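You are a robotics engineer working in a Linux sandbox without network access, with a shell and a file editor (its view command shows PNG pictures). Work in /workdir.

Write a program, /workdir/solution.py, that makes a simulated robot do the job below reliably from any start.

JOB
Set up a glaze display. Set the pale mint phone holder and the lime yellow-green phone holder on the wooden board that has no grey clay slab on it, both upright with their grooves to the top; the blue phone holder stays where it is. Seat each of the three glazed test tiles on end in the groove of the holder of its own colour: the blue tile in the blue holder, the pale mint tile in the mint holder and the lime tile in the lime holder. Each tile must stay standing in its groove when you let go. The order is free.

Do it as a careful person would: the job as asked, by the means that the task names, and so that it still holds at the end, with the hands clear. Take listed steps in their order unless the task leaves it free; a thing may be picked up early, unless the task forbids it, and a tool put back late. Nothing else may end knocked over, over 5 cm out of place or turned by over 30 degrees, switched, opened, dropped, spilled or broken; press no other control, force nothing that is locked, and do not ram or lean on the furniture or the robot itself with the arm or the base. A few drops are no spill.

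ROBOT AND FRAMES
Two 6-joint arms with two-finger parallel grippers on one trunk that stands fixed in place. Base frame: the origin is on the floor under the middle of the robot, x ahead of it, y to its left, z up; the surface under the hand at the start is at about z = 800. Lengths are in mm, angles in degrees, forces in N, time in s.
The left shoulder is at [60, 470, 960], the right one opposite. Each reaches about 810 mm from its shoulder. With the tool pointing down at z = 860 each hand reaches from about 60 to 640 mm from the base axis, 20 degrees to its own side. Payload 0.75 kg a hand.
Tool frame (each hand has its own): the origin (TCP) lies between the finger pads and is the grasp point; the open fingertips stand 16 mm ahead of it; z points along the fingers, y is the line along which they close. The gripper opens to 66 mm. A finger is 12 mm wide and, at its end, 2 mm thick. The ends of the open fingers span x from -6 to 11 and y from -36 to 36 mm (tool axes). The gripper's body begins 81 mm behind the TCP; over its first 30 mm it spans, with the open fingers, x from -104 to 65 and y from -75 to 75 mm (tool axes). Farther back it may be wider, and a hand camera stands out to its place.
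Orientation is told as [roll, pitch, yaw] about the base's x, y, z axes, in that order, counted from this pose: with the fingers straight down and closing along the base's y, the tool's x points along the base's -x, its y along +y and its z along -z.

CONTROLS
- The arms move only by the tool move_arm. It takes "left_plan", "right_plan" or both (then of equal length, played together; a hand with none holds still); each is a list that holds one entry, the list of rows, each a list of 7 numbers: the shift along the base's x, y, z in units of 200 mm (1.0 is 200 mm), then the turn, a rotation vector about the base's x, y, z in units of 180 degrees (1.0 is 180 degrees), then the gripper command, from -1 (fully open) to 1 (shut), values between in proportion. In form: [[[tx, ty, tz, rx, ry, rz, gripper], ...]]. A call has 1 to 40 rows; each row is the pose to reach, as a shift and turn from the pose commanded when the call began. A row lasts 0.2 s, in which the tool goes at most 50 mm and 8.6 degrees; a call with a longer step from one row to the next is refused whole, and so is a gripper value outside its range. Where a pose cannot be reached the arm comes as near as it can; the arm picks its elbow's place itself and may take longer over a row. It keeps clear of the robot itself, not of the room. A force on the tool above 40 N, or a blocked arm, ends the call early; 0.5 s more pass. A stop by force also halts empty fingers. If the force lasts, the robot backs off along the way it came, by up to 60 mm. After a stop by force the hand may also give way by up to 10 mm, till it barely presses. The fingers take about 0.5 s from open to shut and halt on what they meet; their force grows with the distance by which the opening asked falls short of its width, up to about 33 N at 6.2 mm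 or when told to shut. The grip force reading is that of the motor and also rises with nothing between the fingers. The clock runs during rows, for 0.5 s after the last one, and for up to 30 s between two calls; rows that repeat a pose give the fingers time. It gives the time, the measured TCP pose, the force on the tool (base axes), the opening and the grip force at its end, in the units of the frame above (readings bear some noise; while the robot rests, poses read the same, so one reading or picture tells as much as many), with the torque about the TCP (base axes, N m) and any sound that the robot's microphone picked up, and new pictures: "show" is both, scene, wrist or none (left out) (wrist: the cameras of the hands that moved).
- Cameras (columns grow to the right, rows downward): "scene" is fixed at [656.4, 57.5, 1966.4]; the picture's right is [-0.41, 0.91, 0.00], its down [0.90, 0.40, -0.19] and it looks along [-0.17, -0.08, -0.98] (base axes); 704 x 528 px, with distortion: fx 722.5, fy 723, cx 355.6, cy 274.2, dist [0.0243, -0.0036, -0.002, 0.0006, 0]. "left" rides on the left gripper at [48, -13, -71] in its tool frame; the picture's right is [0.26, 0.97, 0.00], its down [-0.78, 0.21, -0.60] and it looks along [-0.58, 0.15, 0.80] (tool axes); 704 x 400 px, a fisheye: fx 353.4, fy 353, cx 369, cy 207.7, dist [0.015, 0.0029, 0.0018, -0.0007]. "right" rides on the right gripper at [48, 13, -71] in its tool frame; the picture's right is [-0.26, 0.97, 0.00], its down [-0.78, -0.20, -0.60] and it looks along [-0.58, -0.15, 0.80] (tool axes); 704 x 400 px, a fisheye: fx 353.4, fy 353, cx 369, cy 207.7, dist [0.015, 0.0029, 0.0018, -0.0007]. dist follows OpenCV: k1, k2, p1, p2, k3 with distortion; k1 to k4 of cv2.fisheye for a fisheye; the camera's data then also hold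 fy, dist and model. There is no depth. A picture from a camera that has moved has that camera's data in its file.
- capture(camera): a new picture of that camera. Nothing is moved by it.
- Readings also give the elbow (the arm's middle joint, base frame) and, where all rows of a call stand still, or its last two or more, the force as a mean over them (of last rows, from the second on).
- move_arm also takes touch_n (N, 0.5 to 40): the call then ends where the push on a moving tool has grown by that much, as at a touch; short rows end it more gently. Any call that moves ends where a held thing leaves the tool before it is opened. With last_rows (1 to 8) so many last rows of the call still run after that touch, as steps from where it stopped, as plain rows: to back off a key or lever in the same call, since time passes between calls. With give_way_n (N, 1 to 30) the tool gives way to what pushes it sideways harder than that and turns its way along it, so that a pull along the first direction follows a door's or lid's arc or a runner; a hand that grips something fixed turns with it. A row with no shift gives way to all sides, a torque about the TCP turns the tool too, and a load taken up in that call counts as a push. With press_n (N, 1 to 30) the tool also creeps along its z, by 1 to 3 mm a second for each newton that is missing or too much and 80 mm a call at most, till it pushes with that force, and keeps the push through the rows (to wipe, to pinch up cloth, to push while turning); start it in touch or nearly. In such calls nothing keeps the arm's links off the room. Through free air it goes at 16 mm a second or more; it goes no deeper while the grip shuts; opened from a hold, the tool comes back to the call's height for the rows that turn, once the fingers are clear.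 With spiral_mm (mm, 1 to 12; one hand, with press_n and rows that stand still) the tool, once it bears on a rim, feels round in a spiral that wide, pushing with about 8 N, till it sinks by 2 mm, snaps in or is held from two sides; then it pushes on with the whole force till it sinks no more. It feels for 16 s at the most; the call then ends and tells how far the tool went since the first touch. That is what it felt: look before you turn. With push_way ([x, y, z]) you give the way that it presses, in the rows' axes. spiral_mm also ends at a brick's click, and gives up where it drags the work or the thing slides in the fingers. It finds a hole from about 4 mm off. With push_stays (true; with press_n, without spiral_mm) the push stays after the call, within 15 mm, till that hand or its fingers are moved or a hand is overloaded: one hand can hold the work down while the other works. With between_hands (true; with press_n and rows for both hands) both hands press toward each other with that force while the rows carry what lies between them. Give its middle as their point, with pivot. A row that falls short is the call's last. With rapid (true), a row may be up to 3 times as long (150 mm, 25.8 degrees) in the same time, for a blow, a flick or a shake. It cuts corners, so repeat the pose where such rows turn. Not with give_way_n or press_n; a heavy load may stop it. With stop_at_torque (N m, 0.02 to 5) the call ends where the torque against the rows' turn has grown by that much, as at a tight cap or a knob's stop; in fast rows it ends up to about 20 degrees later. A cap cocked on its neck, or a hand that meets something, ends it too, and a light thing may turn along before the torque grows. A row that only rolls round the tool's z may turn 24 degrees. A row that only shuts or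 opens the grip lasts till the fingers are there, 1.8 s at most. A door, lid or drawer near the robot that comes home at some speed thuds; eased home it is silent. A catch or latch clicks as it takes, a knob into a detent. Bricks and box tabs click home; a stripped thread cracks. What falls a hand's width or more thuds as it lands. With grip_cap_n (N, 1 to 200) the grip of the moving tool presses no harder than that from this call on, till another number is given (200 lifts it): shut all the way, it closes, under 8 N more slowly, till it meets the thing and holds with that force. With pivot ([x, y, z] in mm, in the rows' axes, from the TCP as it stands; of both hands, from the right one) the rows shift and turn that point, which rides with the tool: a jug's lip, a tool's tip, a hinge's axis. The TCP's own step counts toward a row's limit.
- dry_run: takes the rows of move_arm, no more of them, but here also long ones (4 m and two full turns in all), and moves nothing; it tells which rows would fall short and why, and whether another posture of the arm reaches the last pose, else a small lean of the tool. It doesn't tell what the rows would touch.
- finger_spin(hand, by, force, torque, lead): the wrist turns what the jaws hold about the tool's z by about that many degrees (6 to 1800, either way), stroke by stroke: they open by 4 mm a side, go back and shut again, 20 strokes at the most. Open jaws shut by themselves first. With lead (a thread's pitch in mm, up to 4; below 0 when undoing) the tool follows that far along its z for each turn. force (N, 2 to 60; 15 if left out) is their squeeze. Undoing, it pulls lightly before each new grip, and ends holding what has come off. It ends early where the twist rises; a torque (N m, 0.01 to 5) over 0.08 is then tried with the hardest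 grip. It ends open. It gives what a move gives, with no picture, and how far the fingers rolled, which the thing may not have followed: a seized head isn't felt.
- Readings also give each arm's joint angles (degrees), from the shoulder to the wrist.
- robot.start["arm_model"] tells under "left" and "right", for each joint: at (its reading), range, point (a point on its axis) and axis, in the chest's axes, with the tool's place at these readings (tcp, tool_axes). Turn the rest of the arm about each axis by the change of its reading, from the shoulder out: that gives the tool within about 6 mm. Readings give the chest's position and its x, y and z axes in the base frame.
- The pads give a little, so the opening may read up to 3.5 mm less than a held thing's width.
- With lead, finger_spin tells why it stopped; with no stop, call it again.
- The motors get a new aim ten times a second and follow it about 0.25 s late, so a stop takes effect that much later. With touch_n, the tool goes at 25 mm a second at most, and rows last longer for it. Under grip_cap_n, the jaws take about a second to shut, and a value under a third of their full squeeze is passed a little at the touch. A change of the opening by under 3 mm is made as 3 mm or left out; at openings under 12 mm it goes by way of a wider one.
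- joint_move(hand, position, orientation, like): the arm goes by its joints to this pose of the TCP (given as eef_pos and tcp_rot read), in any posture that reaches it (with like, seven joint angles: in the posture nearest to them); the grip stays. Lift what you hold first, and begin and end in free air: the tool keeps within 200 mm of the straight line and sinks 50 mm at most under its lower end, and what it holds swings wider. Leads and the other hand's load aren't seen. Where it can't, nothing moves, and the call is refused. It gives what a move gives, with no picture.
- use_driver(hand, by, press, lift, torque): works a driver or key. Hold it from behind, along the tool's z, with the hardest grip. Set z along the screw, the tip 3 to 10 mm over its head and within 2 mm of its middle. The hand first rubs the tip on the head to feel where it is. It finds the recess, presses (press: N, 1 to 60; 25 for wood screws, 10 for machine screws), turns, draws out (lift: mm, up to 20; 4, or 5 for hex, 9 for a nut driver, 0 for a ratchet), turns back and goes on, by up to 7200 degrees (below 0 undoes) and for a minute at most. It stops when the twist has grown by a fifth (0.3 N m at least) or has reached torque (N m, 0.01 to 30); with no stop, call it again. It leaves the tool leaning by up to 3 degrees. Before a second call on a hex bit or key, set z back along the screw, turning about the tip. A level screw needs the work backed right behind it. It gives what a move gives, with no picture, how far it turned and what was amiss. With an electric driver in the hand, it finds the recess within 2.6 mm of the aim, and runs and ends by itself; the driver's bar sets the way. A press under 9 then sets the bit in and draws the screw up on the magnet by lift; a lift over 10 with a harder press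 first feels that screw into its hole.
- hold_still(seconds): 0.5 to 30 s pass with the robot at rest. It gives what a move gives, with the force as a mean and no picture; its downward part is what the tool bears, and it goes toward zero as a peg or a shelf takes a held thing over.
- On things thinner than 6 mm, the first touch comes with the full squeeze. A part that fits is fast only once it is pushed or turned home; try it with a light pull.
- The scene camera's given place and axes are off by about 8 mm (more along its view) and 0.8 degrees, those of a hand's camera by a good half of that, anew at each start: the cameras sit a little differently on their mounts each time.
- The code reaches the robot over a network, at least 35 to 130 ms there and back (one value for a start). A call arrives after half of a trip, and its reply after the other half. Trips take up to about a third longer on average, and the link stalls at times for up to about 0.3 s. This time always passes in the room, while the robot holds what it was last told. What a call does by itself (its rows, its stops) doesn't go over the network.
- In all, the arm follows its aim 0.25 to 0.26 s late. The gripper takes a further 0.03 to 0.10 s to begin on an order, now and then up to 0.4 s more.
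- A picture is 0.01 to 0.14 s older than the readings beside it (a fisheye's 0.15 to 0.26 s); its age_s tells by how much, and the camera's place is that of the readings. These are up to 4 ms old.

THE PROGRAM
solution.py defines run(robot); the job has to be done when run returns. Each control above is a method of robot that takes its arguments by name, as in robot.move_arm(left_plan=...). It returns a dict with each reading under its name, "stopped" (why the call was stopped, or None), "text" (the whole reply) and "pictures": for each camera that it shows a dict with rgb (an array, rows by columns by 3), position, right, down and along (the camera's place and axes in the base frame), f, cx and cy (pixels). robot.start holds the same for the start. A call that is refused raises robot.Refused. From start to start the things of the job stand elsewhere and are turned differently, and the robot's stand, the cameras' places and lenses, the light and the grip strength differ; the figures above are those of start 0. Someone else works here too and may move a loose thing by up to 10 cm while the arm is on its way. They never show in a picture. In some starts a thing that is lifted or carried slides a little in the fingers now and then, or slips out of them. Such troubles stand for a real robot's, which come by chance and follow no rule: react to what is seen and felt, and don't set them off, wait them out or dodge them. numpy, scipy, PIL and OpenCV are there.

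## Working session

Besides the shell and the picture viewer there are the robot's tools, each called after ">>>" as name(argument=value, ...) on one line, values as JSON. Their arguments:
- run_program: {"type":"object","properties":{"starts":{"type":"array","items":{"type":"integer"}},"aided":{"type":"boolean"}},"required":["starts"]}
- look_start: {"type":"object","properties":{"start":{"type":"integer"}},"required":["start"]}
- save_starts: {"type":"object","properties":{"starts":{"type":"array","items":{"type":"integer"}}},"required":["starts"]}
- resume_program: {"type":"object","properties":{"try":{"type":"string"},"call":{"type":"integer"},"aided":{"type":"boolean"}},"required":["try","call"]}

Start 0 reads:
time: 0.0
left_eef_pos: [355.7, 679.5, 991.0]
left_tcp_rot: [-1.2, 1.7, 0.0]
left_ft_force: [-0.6, -0.3, -1.0]
left_wrist_torque: [0.06, -0.02, -0.02]
left_gripper_width: 66.0
left_grasp_force: 0.1
left_joint angles: [-35.3, 3.4, 0.0, 99.2, 0.0, 79.5, -35.3]
left_elbow: [123.2, 514.9, 1256.0]
right_eef_pos: [306.7, -177.2, 1061.3]
right_tcp_rot: [-0.5, 0.3, 0.0]
right_ft_force: [0.0, -0.2, 0.2]
right_wrist_torque: [0.05, -0.03, 0.03]
right_gripper_width: 66.0
right_grasp_force: 0.0
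right_joint angles: [49.9, 5.0, 0.0, 83.6, -0.1, 92.0, 49.9]
right_elbow: [114.9, -405.1, 1254.0]
chest position: [0.0, 0.0, 960.1]
chest axes: [[1.0, -0.0002, 0.0], [0.0002, 1.0, 0.0], [0.0, 0.0, 1.0]]
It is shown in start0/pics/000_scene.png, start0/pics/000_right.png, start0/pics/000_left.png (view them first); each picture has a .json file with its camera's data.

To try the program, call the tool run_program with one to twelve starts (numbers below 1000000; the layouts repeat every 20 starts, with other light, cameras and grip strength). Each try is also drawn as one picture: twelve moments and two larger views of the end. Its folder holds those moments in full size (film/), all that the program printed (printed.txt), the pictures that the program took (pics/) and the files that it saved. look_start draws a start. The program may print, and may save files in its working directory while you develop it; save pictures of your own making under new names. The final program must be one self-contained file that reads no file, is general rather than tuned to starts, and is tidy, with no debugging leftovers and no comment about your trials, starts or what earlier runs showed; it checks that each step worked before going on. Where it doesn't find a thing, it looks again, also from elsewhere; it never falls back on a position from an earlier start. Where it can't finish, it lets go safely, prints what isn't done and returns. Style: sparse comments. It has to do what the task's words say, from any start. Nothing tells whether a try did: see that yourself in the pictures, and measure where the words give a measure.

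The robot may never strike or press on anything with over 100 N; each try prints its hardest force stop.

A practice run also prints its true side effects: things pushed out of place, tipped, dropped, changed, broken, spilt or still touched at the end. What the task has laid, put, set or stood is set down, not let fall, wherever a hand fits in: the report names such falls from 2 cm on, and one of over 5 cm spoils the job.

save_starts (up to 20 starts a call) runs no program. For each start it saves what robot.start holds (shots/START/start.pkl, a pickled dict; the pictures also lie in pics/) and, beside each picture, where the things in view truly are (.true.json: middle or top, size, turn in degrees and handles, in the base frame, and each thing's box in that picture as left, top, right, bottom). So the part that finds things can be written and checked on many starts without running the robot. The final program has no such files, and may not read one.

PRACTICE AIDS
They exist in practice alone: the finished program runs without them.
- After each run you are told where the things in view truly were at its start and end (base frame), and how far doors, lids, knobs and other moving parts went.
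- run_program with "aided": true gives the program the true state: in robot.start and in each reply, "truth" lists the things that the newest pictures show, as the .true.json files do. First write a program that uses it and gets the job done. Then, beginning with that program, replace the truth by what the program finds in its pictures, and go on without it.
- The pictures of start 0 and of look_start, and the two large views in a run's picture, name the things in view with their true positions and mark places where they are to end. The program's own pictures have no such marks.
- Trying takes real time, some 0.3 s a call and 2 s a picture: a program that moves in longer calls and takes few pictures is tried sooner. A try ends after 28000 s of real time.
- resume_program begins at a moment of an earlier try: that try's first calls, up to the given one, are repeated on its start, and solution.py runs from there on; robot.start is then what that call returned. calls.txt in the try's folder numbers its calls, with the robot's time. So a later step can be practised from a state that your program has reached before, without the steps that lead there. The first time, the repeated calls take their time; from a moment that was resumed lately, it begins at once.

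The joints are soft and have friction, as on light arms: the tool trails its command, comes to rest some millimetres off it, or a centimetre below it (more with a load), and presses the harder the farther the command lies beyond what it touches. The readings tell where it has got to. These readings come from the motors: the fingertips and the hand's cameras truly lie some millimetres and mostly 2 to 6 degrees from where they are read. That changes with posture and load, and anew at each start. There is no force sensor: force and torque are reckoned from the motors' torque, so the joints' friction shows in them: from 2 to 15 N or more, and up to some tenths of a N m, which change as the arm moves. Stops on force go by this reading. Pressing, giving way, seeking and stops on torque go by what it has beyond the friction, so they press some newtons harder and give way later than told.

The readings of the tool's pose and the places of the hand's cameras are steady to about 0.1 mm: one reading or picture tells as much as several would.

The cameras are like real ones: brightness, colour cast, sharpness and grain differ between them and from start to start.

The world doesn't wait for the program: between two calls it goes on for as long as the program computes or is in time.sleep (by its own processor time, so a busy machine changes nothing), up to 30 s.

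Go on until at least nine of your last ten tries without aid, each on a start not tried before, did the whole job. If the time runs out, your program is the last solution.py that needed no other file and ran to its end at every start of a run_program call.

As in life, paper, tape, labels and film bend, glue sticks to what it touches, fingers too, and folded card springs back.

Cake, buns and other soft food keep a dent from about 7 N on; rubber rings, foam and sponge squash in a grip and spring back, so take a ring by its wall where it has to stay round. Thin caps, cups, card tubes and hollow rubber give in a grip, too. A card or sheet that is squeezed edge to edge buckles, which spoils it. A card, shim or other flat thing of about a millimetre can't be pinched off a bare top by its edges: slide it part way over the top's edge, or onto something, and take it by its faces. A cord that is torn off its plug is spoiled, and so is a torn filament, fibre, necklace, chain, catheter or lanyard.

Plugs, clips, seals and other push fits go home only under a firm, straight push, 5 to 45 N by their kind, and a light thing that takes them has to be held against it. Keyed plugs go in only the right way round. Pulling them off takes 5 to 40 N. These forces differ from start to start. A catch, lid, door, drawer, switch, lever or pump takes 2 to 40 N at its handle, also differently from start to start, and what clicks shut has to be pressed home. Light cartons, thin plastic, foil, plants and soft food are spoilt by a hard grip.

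```bash
cd /workdir; ls -laR . | head -50; cat start0/pics/*.json; nproc; python3 -c "import cv2, scipy, numpy; print(cv2.__version__, scipy.__version__, numpy.__version__)"; pip list 2>/dev/null
```

```text
.:
total 16
drwxr-xr-x  4 agent agent 4096 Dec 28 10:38 .
drwxr-xr-x 22 root  root  4096 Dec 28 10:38 ..
drwxr-xr-x  2 agent agent 4096 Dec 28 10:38 pics
drwxr-xr-x  3 agent agent 4096 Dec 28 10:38 start0

./pics:
total 8
drwxr-xr-x 2 agent agent 4096 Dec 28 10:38 .
drwxr-xr-x 4 agent agent 4096 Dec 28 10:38 ..

./start0:
total 12
drwxr-xr-x 3 agent agent 4096 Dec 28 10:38 .
drwxr-xr-x 4 agent agent 4096 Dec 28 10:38 ..
drwxr-xr-x 2 agent agent 4096 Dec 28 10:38 pics

./start0/pics:
total 1232
drwxr-xr-x 2 agent agent   4096 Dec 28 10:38 .
drwxr-xr-x 3 agent agent   4096 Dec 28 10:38 ..
-rw-r--r-- 1 agent agent    272 Jan  1  1970 000_left.json
-rw-r--r-- 1 agent agent 308181 Jan  1  1970 000_left.png
-rw-r--r-- 1 agent agent    273 Jan  1  1970 000_right.json
-rw-r--r-- 1 agent agent 335635 Jan  1  1970 000_right.png
-rw-r--r-- 1 agent agent    273 Jan  1  1970 000_scene.json
-rw-r--r-- 1 agent agent 591233 Jan  1  1970 000_scene.png
{"position": [310.3, 668.3, 1063.7], "right": [-0.2572, 0.9662, -0.0127], "down": [0.7923, 0.2184, 0.5696], "along": [0.5532, 0.1364, -0.8218], "f": 353.4, "cx": 369.0, "cy": 207.7, "fy": 353.0, "dist": [0.015, 0.0029, 0.0018, -0.0007], "model": "fisheye", "age_s": 0.215}{"position": [259.3, -163.6, 1131.7], "right": [0.2546, 0.967, -0.0104], "down": [0.7789, -0.1987, 0.5949], "along": [0.5732, -0.1595, -0.8037], "f": 353.4, "cx": 369.0, "cy": 207.7, "fy": 353.0, "dist": [0.015, 0.0029, 0.0018, -0.0007], "model": "fisheye", "age_s": 0.209}{"position": [656.4, 57.5, 1966.4], "right": [-0.4086, 0.9127, 0.0], "down": [0.8968, 0.4015, -0.1856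], "along": [-0.1694, -0.0759, -0.9826], "f": 722.5, "cx": 355.6, "cy": 274.2, "fy": 723.0, "dist": [0.0243, -0.0036, -0.002, 0.0006, 0], "model": "radial", "age_s": 0.118}2
4.12.0 1.16.1 2.3.5
```

View /workdir/start0/pics/000_scene.png

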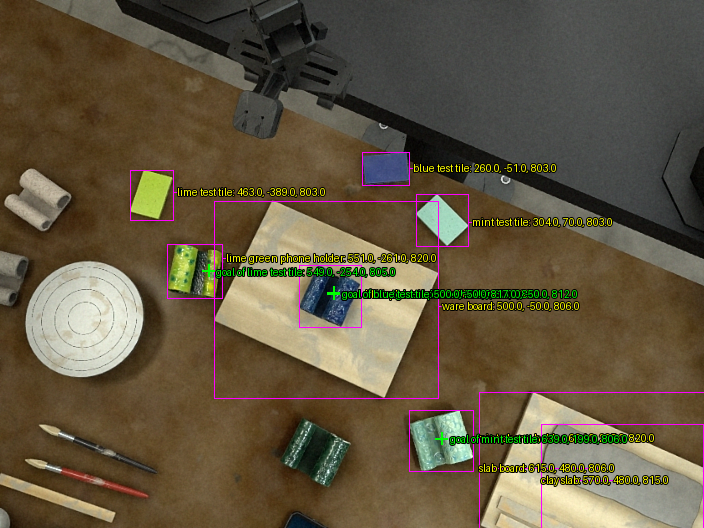

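View /workdir/start0/pics/000_right.png

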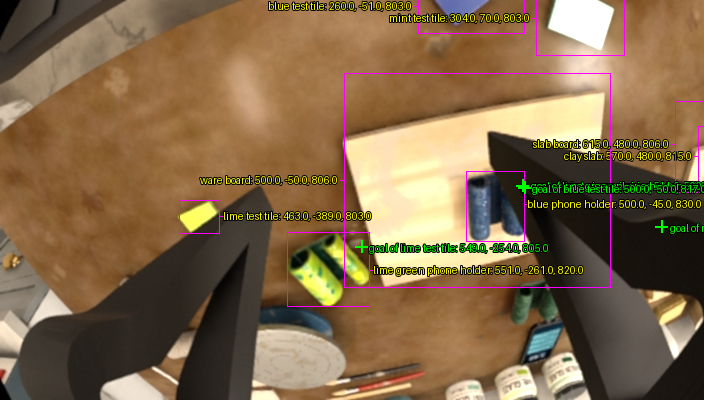

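View /workdir/start0/pics/000_left.png

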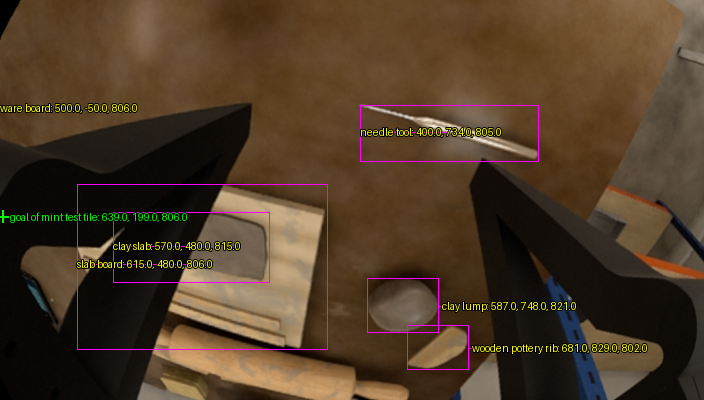

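>>> save_starts(starts=[0,1,2,3,4,5,6,7,8,9,10,11,12,13,14,15,16,17,18,19])

```text
shots/0: start.pkl, pics/000_scene.true.json, pics/000_right.true.json, pics/000_left.true.json
shots/1: start.pkl, pics/000_scene.true.json, pics/000_right.true.json, pics/000_left.true.json
shots/2: start.pkl, pics/000_scene.true.json, pics/000_right.true.json, pics/000_left.true.json
shots/3: start.pkl, pics/000_scene.true.json, pics/000_right.true.json, pics/000_left.true.json
shots/4: start.pkl, pics/000_scene.true.json, pics/000_right.true.json, pics/000_left.true.json
shots/5: start.pkl, pics/000_scene.true.json, pics/000_right.true.json, pics/000_left.true.json
shots/6: start.pkl, pics/000_scene.true.json, pics/000_right.true.json, pics/000_left.true.json
shots/7: start.pkl, pics/000_scene.true.json, pics/000_right.true.json, pics/000_left.true.json
shots/8: start.pkl, pics/000_scene.true.json, pics/000_right.true.json, pics/000_left.true.json
shots/9: start.pkl, pics/000_scene.true.json, pics/000_right.true.json, pics/000_left.true.json
shots/10: start.pkl, pics/000_scene.true.json, pics/000_right.true.json, pics/000_left.true.json
shots/11: start.pkl, pics/000_scene.true.json, pics/000_right.true.json, pics/000_left.true.json
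shots/12: start.pkl, pics/000_scene.true.json, pics/000_right.true.json, pics/000_left.true.json
shots/13: start.pkl, pics/000_scene.true.json, pics/000_right.true.json, pics/000_left.true.json
shots/14: start.pkl, pics/000_scene.true.json, pics/000_right.true.json, pics/000_left.true.json
shots/15: start.pkl, pics/000_scene.true.json, pics/000_right.true.json, pics/000_left.true.json
shots/16: start.pkl, pics/000_scene.true.json, pics/000_right.true.json, pics/000_left.true.json
shots/17: start.pkl, pics/000_scene.true.json, pics/000_right.true.json, pics/000_left.true.json
shots/18: start.pkl, pics/000_scene.true.json, pics/000_right.true.json, pics/000_left.true.json
shots/19: start.pkl, pics/000_scene.true.json, pics/000_right.true.json, pics/000_left.true.json
```

```bash
cd /workdir; ls shots/0 shots/0/pics; python3 -c "
import json,pickle
for c in ['scene','right','left']:
    d=json.load(open(f'shots/0/pics/000_{c}.true.json'))
    print(c)
    if isinstance(d,list):
        for x in d: print(x)
    else: print(d)
s=pickle.load(open('shots/0/start.pkl','rb'))
for k,v in s.items():
    if k=='pictures':
        for c,p in v.items():
            print(c,{a:(b if a!='rgb' else b.shape) for a,b in p.items()})
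    else: print(k,repr(v))
"
```

```text
shots/0:
pics
start.pkl

shots/0/pics:
000_left.json
000_left.png
000_left.true.json
000_right.json
000_right.png
000_right.true.json
000_scene.json
000_scene.png
000_scene.true.json
scene
{'time_s': 0.0, 'things': [{'name': 'mint phone holder', 'centre': [634.0, 205.0, 820.0], 'size': [82.0, 74.0, 40.0], 'yaw': -51.0, 'tilt': 0, 'foot_top_z': [800.0, 840.0], 'box': [409, 410, 473, 471]}, {'name': 'ware board', 'top': [500.0, -50.0, 812.0], 'size': [284.0, 204.0], 'yaw': -90.0}, {'name': 'lime green phone holder', 'centre': [551.0, -261.0, 820.0], 'size': [76.0, 76.0, 41.0], 'yaw': 106.0, 'tilt': 0, 'foot_top_z': [800.0, 841.0], 'box': [167, 244, 222, 298]}, {'name': 'blue test tile', 'centre': [260.0, -51.0, 803.0], 'size': [75.0, 50.0, 7.0], 'yaw': 119.0, 'tilt': 0, 'foot_top_z': [800.0, 807.0], 'box': [362, 152, 409, 185]}, {'name': 'blue phone holder groove', 'top': [500.0, -50.0, 817.0], 'size': [16.0, 90.0], 'yaw': -90.0}, {'name': 'mint test tile', 'centre': [304.0, 70.0, 803.0], 'size': [75.0, 50.0, 7.0], 'yaw': 67.0, 'tilt': 0, 'foot_top_z': [800.0, 807.0], 'box': [416, 194, 468, 246]}, {'name': 'mint phone holder groove', 'top': [639.0, 199.0, 806.0], 'size': [16.0, 90.0], 'yaw': -51.0}, {'name': 'lime test tile', 'centre': [463.0, -389.0, 803.0], 'size': [75.0, 50.0, 7.0], 'yaw': -171.0, 'tilt': 0, 'foot_top_z': [800.0, 807.0], 'box': [130, 170, 173, 220]}, {'name': 'lime green phone holder groove', 'top': [549.0, -254.0, 805.0], 'size': [18.0, 90.0], 'yaw': 106.0}, {'name': 'needle tool', 'centre': [400.0, 734.0, 805.0], 'size': [149.0, 11.0, 11.0], 'yaw': -90.0, 'tilt': 0, 'foot_top_z': [800.0, 811.0]}, {'name': 'clay lump', 'centre': [587.0, 748.0, 821.0], 'corners': [[623.0, 741.0, 821.0], [584.0, 783.0, 816.0], [554.0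, 748.0, 819.0], [593.0, 713.0, 816.0]], 'top_z': 845.0}, {'name': 'clay slab', 'centre': [570.0, 480.0, 815.0], 'corners': [[608.0, 365.0, 817.0], [604.0, 596.0, 817.0], [534.0, 597.0, 814.0], [538.0, 362.0, 817.0]], 'top_z': 818.0, 'box': [541, 424, 703, 532]}, {'name': 'blue phone holder', 'centre': [500.0, -45.0, 830.0], 'size': [76.0, 75.0, 36.0], 'yaw': -90.0, 'tilt': 0, 'foot_top_z': [812.0, 848.0], 'box': [299, 265, 361, 327]}, {'name': 'ware board', 'centre': [500.0, -50.0, 806.0], 'size': [300.0, 220.0, 12.0], 'yaw': -90.0, 'tilt': 0, 'foot_top_z': [800.0, 812.0], 'box': [214, 201, 438, 398]}, {'name': 'slab board', 'centre': [615.0, 480.0, 806.0], 'size': [340.0, 220.0, 12.0], 'yaw': -90.0, 'tilt': 0, 'foot_top_z': [800.0, 812.0], 'box': [479, 392, 726, 550]}, {'name': 'wooden pottery rib', 'centre': [681.0, 829.0, 802.0], 'size': [98.0, 47.0, 5.0], 'yaw': -15.0, 'tilt': 0, 'foot_top_z': [800.0, 805.0]}]}
right
{'time_s': 0.0, 'things': [{'name': 'mint phone holder', 'centre': [634.0, 205.0, 820.0], 'size': [82.0, 74.0, 40.0], 'yaw': -51.0, 'tilt': 0, 'foot_top_z': [800.0, 840.0]}, {'name': 'ware board', 'top': [500.0, -50.0, 812.0], 'size': [284.0, 204.0], 'yaw': -90.0}, {'name': 'lime green phone holder', 'centre': [551.0, -261.0, 820.0], 'size': [76.0, 76.0, 41.0], 'yaw': 106.0, 'tilt': 0, 'foot_top_z': [800.0, 841.0], 'box': [287, 232, 369, 306]}, {'name': 'blue test tile', 'centre': [260.0, -51.0, 803.0], 'size': [75.0, 50.0, 7.0], 'yaw': 119.0, 'tilt': 0, 'foot_top_z': [800.0, 807.0], 'box': [418, -68, 524, 33]}, {'name': 'blue phone holder groove', 'top': [500.0, -50.0, 817.0], 'size': [16.0, 90.0], 'yaw': -90.0}, {'name': 'mint test tile', 'centre': [304.0, 70.0, 803.0], 'size': [75.0, 50.0, 7.0], 'yaw': 67.0, 'tilt': 0, 'foot_top_z': [800.0, 807.0], 'box':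 [536, -22, 624, 55]}, {'name': 'mint phone holder groove', 'top': [639.0, 199.0, 806.0], 'size': [16.0, 90.0], 'yaw': -51.0}, {'name': 'lime test tile', 'centre': [463.0, -389.0, 803.0], 'size': [75.0, 50.0, 7.0], 'yaw': -171.0, 'tilt': 0, 'foot_top_z': [800.0, 807.0], 'box': [179, 200, 219, 233]}, {'name': 'lime green phone holder groove', 'top': [549.0, -254.0, 805.0], 'size': [18.0, 90.0], 'yaw': 106.0}, {'name': 'needle tool', 'centre': [400.0, 734.0, 805.0], 'size': [149.0, 11.0, 11.0], 'yaw': -90.0, 'tilt': 0, 'foot_top_z': [800.0, 811.0]}, {'name': 'clay lump', 'centre': [587.0, 748.0, 821.0], 'corners': [[623.0, 741.0, 821.0], [584.0, 783.0, 816.0], [554.0, 748.0, 819.0], [593.0, 713.0, 816.0]], 'top_z': 845.0}, {'name': 'clay slab', 'centre': [570.0, 480.0, 815.0], 'corners': [[608.0, 365.0, 817.0], [604.0, 596.0, 817.0], [534.0, 597.0, 814.0], [538.0, 362.0, 817.0]], 'top_z': 818.0, 'box': [698, 126, 777, 192]}, {'name': 'blue phone holder', 'centre': [500.0, -45.0, 830.0], 'size': [76.0, 75.0, 36.0], 'yaw': -90.0, 'tilt': 0, 'foot_top_z': [812.0, 848.0], 'box': [466, 171, 524, 241]}, {'name': 'ware board', 'centre': [500.0, -50.0, 806.0], 'size': [300.0, 220.0, 12.0], 'yaw': -90.0, 'tilt': 0, 'foot_top_z': [800.0, 812.0], 'box': [344, 73, 610, 287]}, {'name': 'slab board', 'centre': [615.0, 480.0, 806.0], 'size': [340.0, 220.0, 12.0], 'yaw': -90.0, 'tilt': 0, 'foot_top_z': [800.0, 812.0], 'box': [675, 101, 780, 192]}, {'name': 'wooden pottery rib', 'centre': [681.0, 829.0, 802.0], 'size': [98.0, 47.0, 5.0], 'yaw': -15.0, 'tilt': 0, 'foot_top_z': [800.0, 805.0]}]}
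left
{'time_s': 0.0, 'things': [{'name': 'mint phone holder', 'centre': [634.0, 205.0, 820.0], 'size': [82.0, 74.0, 40.0], 'yaw': -51.0, 'tilt': 0, 'foot_top_z': [800.0, 840.0]}, {'name': 'ware board', 'top': [500.0, -50.0, 812.0], 'size': [284.0, 204.0], 'yaw': -90.0}, {'name': 'lime green phone holder', 'centre': [551.0, -261.0, 820.0], 'size': [76.0, 76.0, 41.0], 'yaw': 106.0, 'tilt': 0, 'foot_top_z': [800.0, 841.0]}, {'name': 'blue test tile', 'centre': [260.0, -51.0, 803.0], 'size': [75.0, 50.0, 7.0], 'yaw': 119.0, 'tilt': 0, 'foot_top_z': [800.0, 807.0]}, {'name': 'blue phone holder groove', 'top': [500.0, -50.0, 817.0], 'size': [16.0, 90.0], 'yaw': -90.0}, {'name': 'mint test tile', 'centre': [304.0, 70.0, 803.0], 'size': [75.0, 50.0, 7.0], 'yaw': 67.0, 'tilt': 0, 'foot_top_z': [800.0, 807.0]}, {'name': 'mint phone holder groove', 'top': [639.0, 199.0, 806.0], 'size': [16.0, 90.0], 'yaw': -51.0}, {'name': 'lime test tile', 'centre': [463.0, -389.0, 803.0], 'size': [75.0, 50.0, 7.0], 'yaw': -171.0, 'tilt': 0, 'foot_top_z': [800.0, 807.0]}, {'name': 'lime green phone holder groove', 'top': [549.0, -254.0, 805.0], 'size': [18.0, 90.0], 'yaw': 106.0}, {'name': 'needle tool', 'centre': [400.0, 734.0, 805.0], 'size': [149.0, 11.0, 11.0], 'yaw': -90.0, 'tilt': 0, 'foot_top_z': [800.0, 811.0], 'box': [360, 105, 538, 161]}, {'name': 'clay lump', 'centre': [587.0, 748.0, 821.0], 'corners': [[623.0, 741.0, 821.0], [584.0, 783.0, 816.0], [554.0, 748.0, 819.0], [593.0, 713.0, 816.0]], 'top_z': 845.0, 'box': [367, 278, 438, 332]}, {'name': 'clay slab', 'centre': [570.0, 480.0, 815.0], 'corners': [[608.0, 365.0, 817.0], [604.0, 596.0, 817.0], [534.0, 597.0, 814.0], [538.0, 362.0, 817.0]], 'top_z': 818.0, 'box': [113, 212, 269, 282]}, {'name': 'blue phone holder', 'centre': [500.0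, -45.0, 830.0], 'size': [76.0, 75.0, 36.0], 'yaw': -90.0, 'tilt': 0, 'foot_top_z': [812.0, 848.0]}, {'name': 'ware board', 'centre': [500.0, -50.0, 806.0], 'size': [300.0, 220.0, 12.0], 'yaw': -90.0, 'tilt': 0, 'foot_top_z': [800.0, 812.0], 'box': [-38, 82, -14, 136]}, {'name': 'slab board', 'centre': [615.0, 480.0, 806.0], 'size': [340.0, 220.0, 12.0], 'yaw': -90.0, 'tilt': 0, 'foot_top_z': [800.0, 812.0], 'box': [77, 184, 327, 349]}, {'name': 'wooden pottery rib', 'centre': [681.0, 829.0, 802.0], 'size': [98.0, 47.0, 5.0], 'yaw': -15.0, 'tilt': 0, 'foot_top_z': [800.0, 805.0], 'box': [407, 325, 468, 369]}]}
stopped None
text 'time: 0.0\nleft_eef_pos: [355.7, 679.5, 991.0]\nleft_tcp_rot: [-1.2, 1.7, 0.0]\nleft_ft_force: [-0.6, -0.3, -1.0]\nleft_wrist_torque: [0.06, -0.02, -0.02]\nleft_gripper_width: 66.0\nleft_grasp_force: 0.1\nleft_joint angles: [-35.3, 3.4, 0.0, 99.2, 0.0, 79.5, -35.3]\nleft_elbow: [123.2, 514.9, 1256.0]\nright_eef_pos: [306.7, -177.2, 1061.3]\nright_tcp_rot: [-0.5, 0.3, 0.0]\nright_ft_force: [0.0, -0.2, 0.2]\nright_wrist_torque: [0.05, -0.03, 0.03]\nright_gripper_width: 66.0\nright_grasp_force: 0.0\nright_joint angles: [49.9, 5.0, 0.0, 83.6, -0.1, 92.0, 49.9]\nright_elbow: [114.9, -405.1, 1254.0]\nchest position: [0.0, 0.0, 960.1]\nchest axes: [[1.0, -0.0002, 0.0], [0.0002, 1.0, 0.0], [0.0, 0.0, 1.0]]'
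time 0.0
left_eef_pos [355.7, 679.5, 991.0]
left_tcp_rot [-1.2, 1.7, 0.0]
left_ft_force [-0.6, -0.3, -1.0]
left_wrist_torque [0.06, -0.02, -0.02]
left_gripper_width 66.0
left_grasp_force 0.1
left_joint angles [-35.3, 3.4, 0.0, 99.2, 0.0, 79.5, -35.3]
left_elbow [123.2, 514.9, 1256.0]
right_eef_pos [306.7, -177.2, 1061.3]
right_tcp_rot [-0.5, 0.3, 0.0]
right_ft_force [0.0, -0.2, 0.2]
right_wrist_torque [0.05, -0.03, 0.03]
right_gripper_width 66.0
right_grasp_force 0.0
right_joint angles [49.9, 5.0, 0.0, 83.6, -0.1, 92.0, 49.9]
right_elbow [114.9, -405.1, 1254.0]
chest position [0.0, 0.0, 960.1]
chest axes [[1.0, -0.0002, 0.0], [0.0002, 1.0, 0.0], [0.0, 0.0, 1.0]]
scene {'position': array([ 656.4,   57.5, 1966.4]), 'right': array([-0.4086,  0.9127,  0.    ]), 'down': array([ 0.8968,  0.4015, -0.1856]), 'along': array([-0.1694, -0.0759, -0.9826]), 'f': 722.5, 'cx': 355.6, 'cy': 274.2, 'fy': 723.0, 'dist': array([ 0.0243, -0.0036, -0.002 ,  0.0006,  0.    ]), 'model': 'radial', 'age_s': 0.118, 'rgb': (528, 704, 3)}
right {'position': array([ 259.3, -163.6, 1131.7]), 'right': array([ 0.2546,  0.967 , -0.0104]), 'down': array([ 0.7789, -0.1987,  0.5949]), 'along': array([ 0.5732, -0.1595, -0.8037]), 'f': 353.4, 'cx': 369.0, 'cy': 207.7, 'fy': 353.0, 'dist': array([ 0.015 ,  0.0029,  0.0018, -0.0007]), 'model': 'fisheye', 'age_s': 0.209, 'rgb': (400, 704, 3)}
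left {'position': array([ 310.3,  668.3, 1063.7]), 'right': array([-0.2572,  0.9662, -0.0127]), 'down': array([0.7923, 0.2184, 0.5696]), 'along': array([ 0.5532,  0.1364, -0.8218]), 'f': 353.4, 'cx': 369.0, 'cy': 207.7, 'fy': 353.0, 'dist': array([ 0.015 ,  0.0029,  0.0018, -0.0007]), 'model': 'fisheye', 'age_s': 0.215, 'rgb': (400, 704, 3)}
arm_model {'left': {'at': [-35.31, 3.37, 0.0, 99.23, -0.02, 79.53, -35.34], 'range': [[-175.0, 175.0], [-104.0, 70.0], [0.0, 0.0], [2.0, 178.0], [-175.0, 175.0], [-105.0, 126.0], [-175.0, 175.0]], 'point': [[60.0, 470.0, -48.1], [60.0, 470.0, 0.0], [60.0, 470.0, 0.0], [122.9, 514.5, 296.0], [282.2, 627.4, 252.4], [361.8, 683.8, 230.6], [358.6, 681.6, 125.9]], 'axis': [[0.0, 0.0, -1.0], [-0.5781, 0.816, 0.0], [0.0, 0.0, 0.0], [-0.5781, 0.816, 0.0], [-0.7964, -0.5642, 0.218], [-0.578, 0.816, 0.0004], [0.0305, 0.0211, 0.9993]], 'slides': [False, False, False, False, False, False, False], 'tcp': [355.8, 679.6, 31.0], 'tool_axes': [[-0.9996, 0.0001, 0.0297], [-0.0005, 0.9998, -0.0211], [-0.0297, -0.0211, -0.9993]]}, 'right': {'at': [49.93, 4.95, 0.0, 83.65, -0.08, 92.04, 49.86], 'range': [[-175.0, 175.0], [-104.0, 70.0], [0.0, 0.0], [2.0, 178.0], [-175.0, 175.0], [-105.0, 126.0], [-175.0, 175.0]], 'point': [[60.0, -470.0, -48.0], [60.0, -470.0, 0.0], [60.0, -470.0, 0.0], [114.9, -404.8, 293.7], [243.6, -251.8, 298.6], [307.9, -175.3, 301.1], [307.3, -176.2, 196.3]], 'axis': [[0.0, 0.0, 1.0], [-0.7653, 0.6437, 0.0], [0.0, 0.0, 0.0], [-0.7653, 0.6437, 0.0], [0.6435, 0.765, 0.0244], [-0.7652, 0.6437, -0.0013], [-0.0062, -0.0094, -0.9999]], 'slides': [False, False, False, False, False, False, False], 'tcp': [306.8, -177.1, 101.3], 'tool_axes': [[-1.0, -0.0004, 0.0054], [-0.0004, 1.0, -0.0094], [-0.0054, -0.0094, -0.9999]]}}
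```

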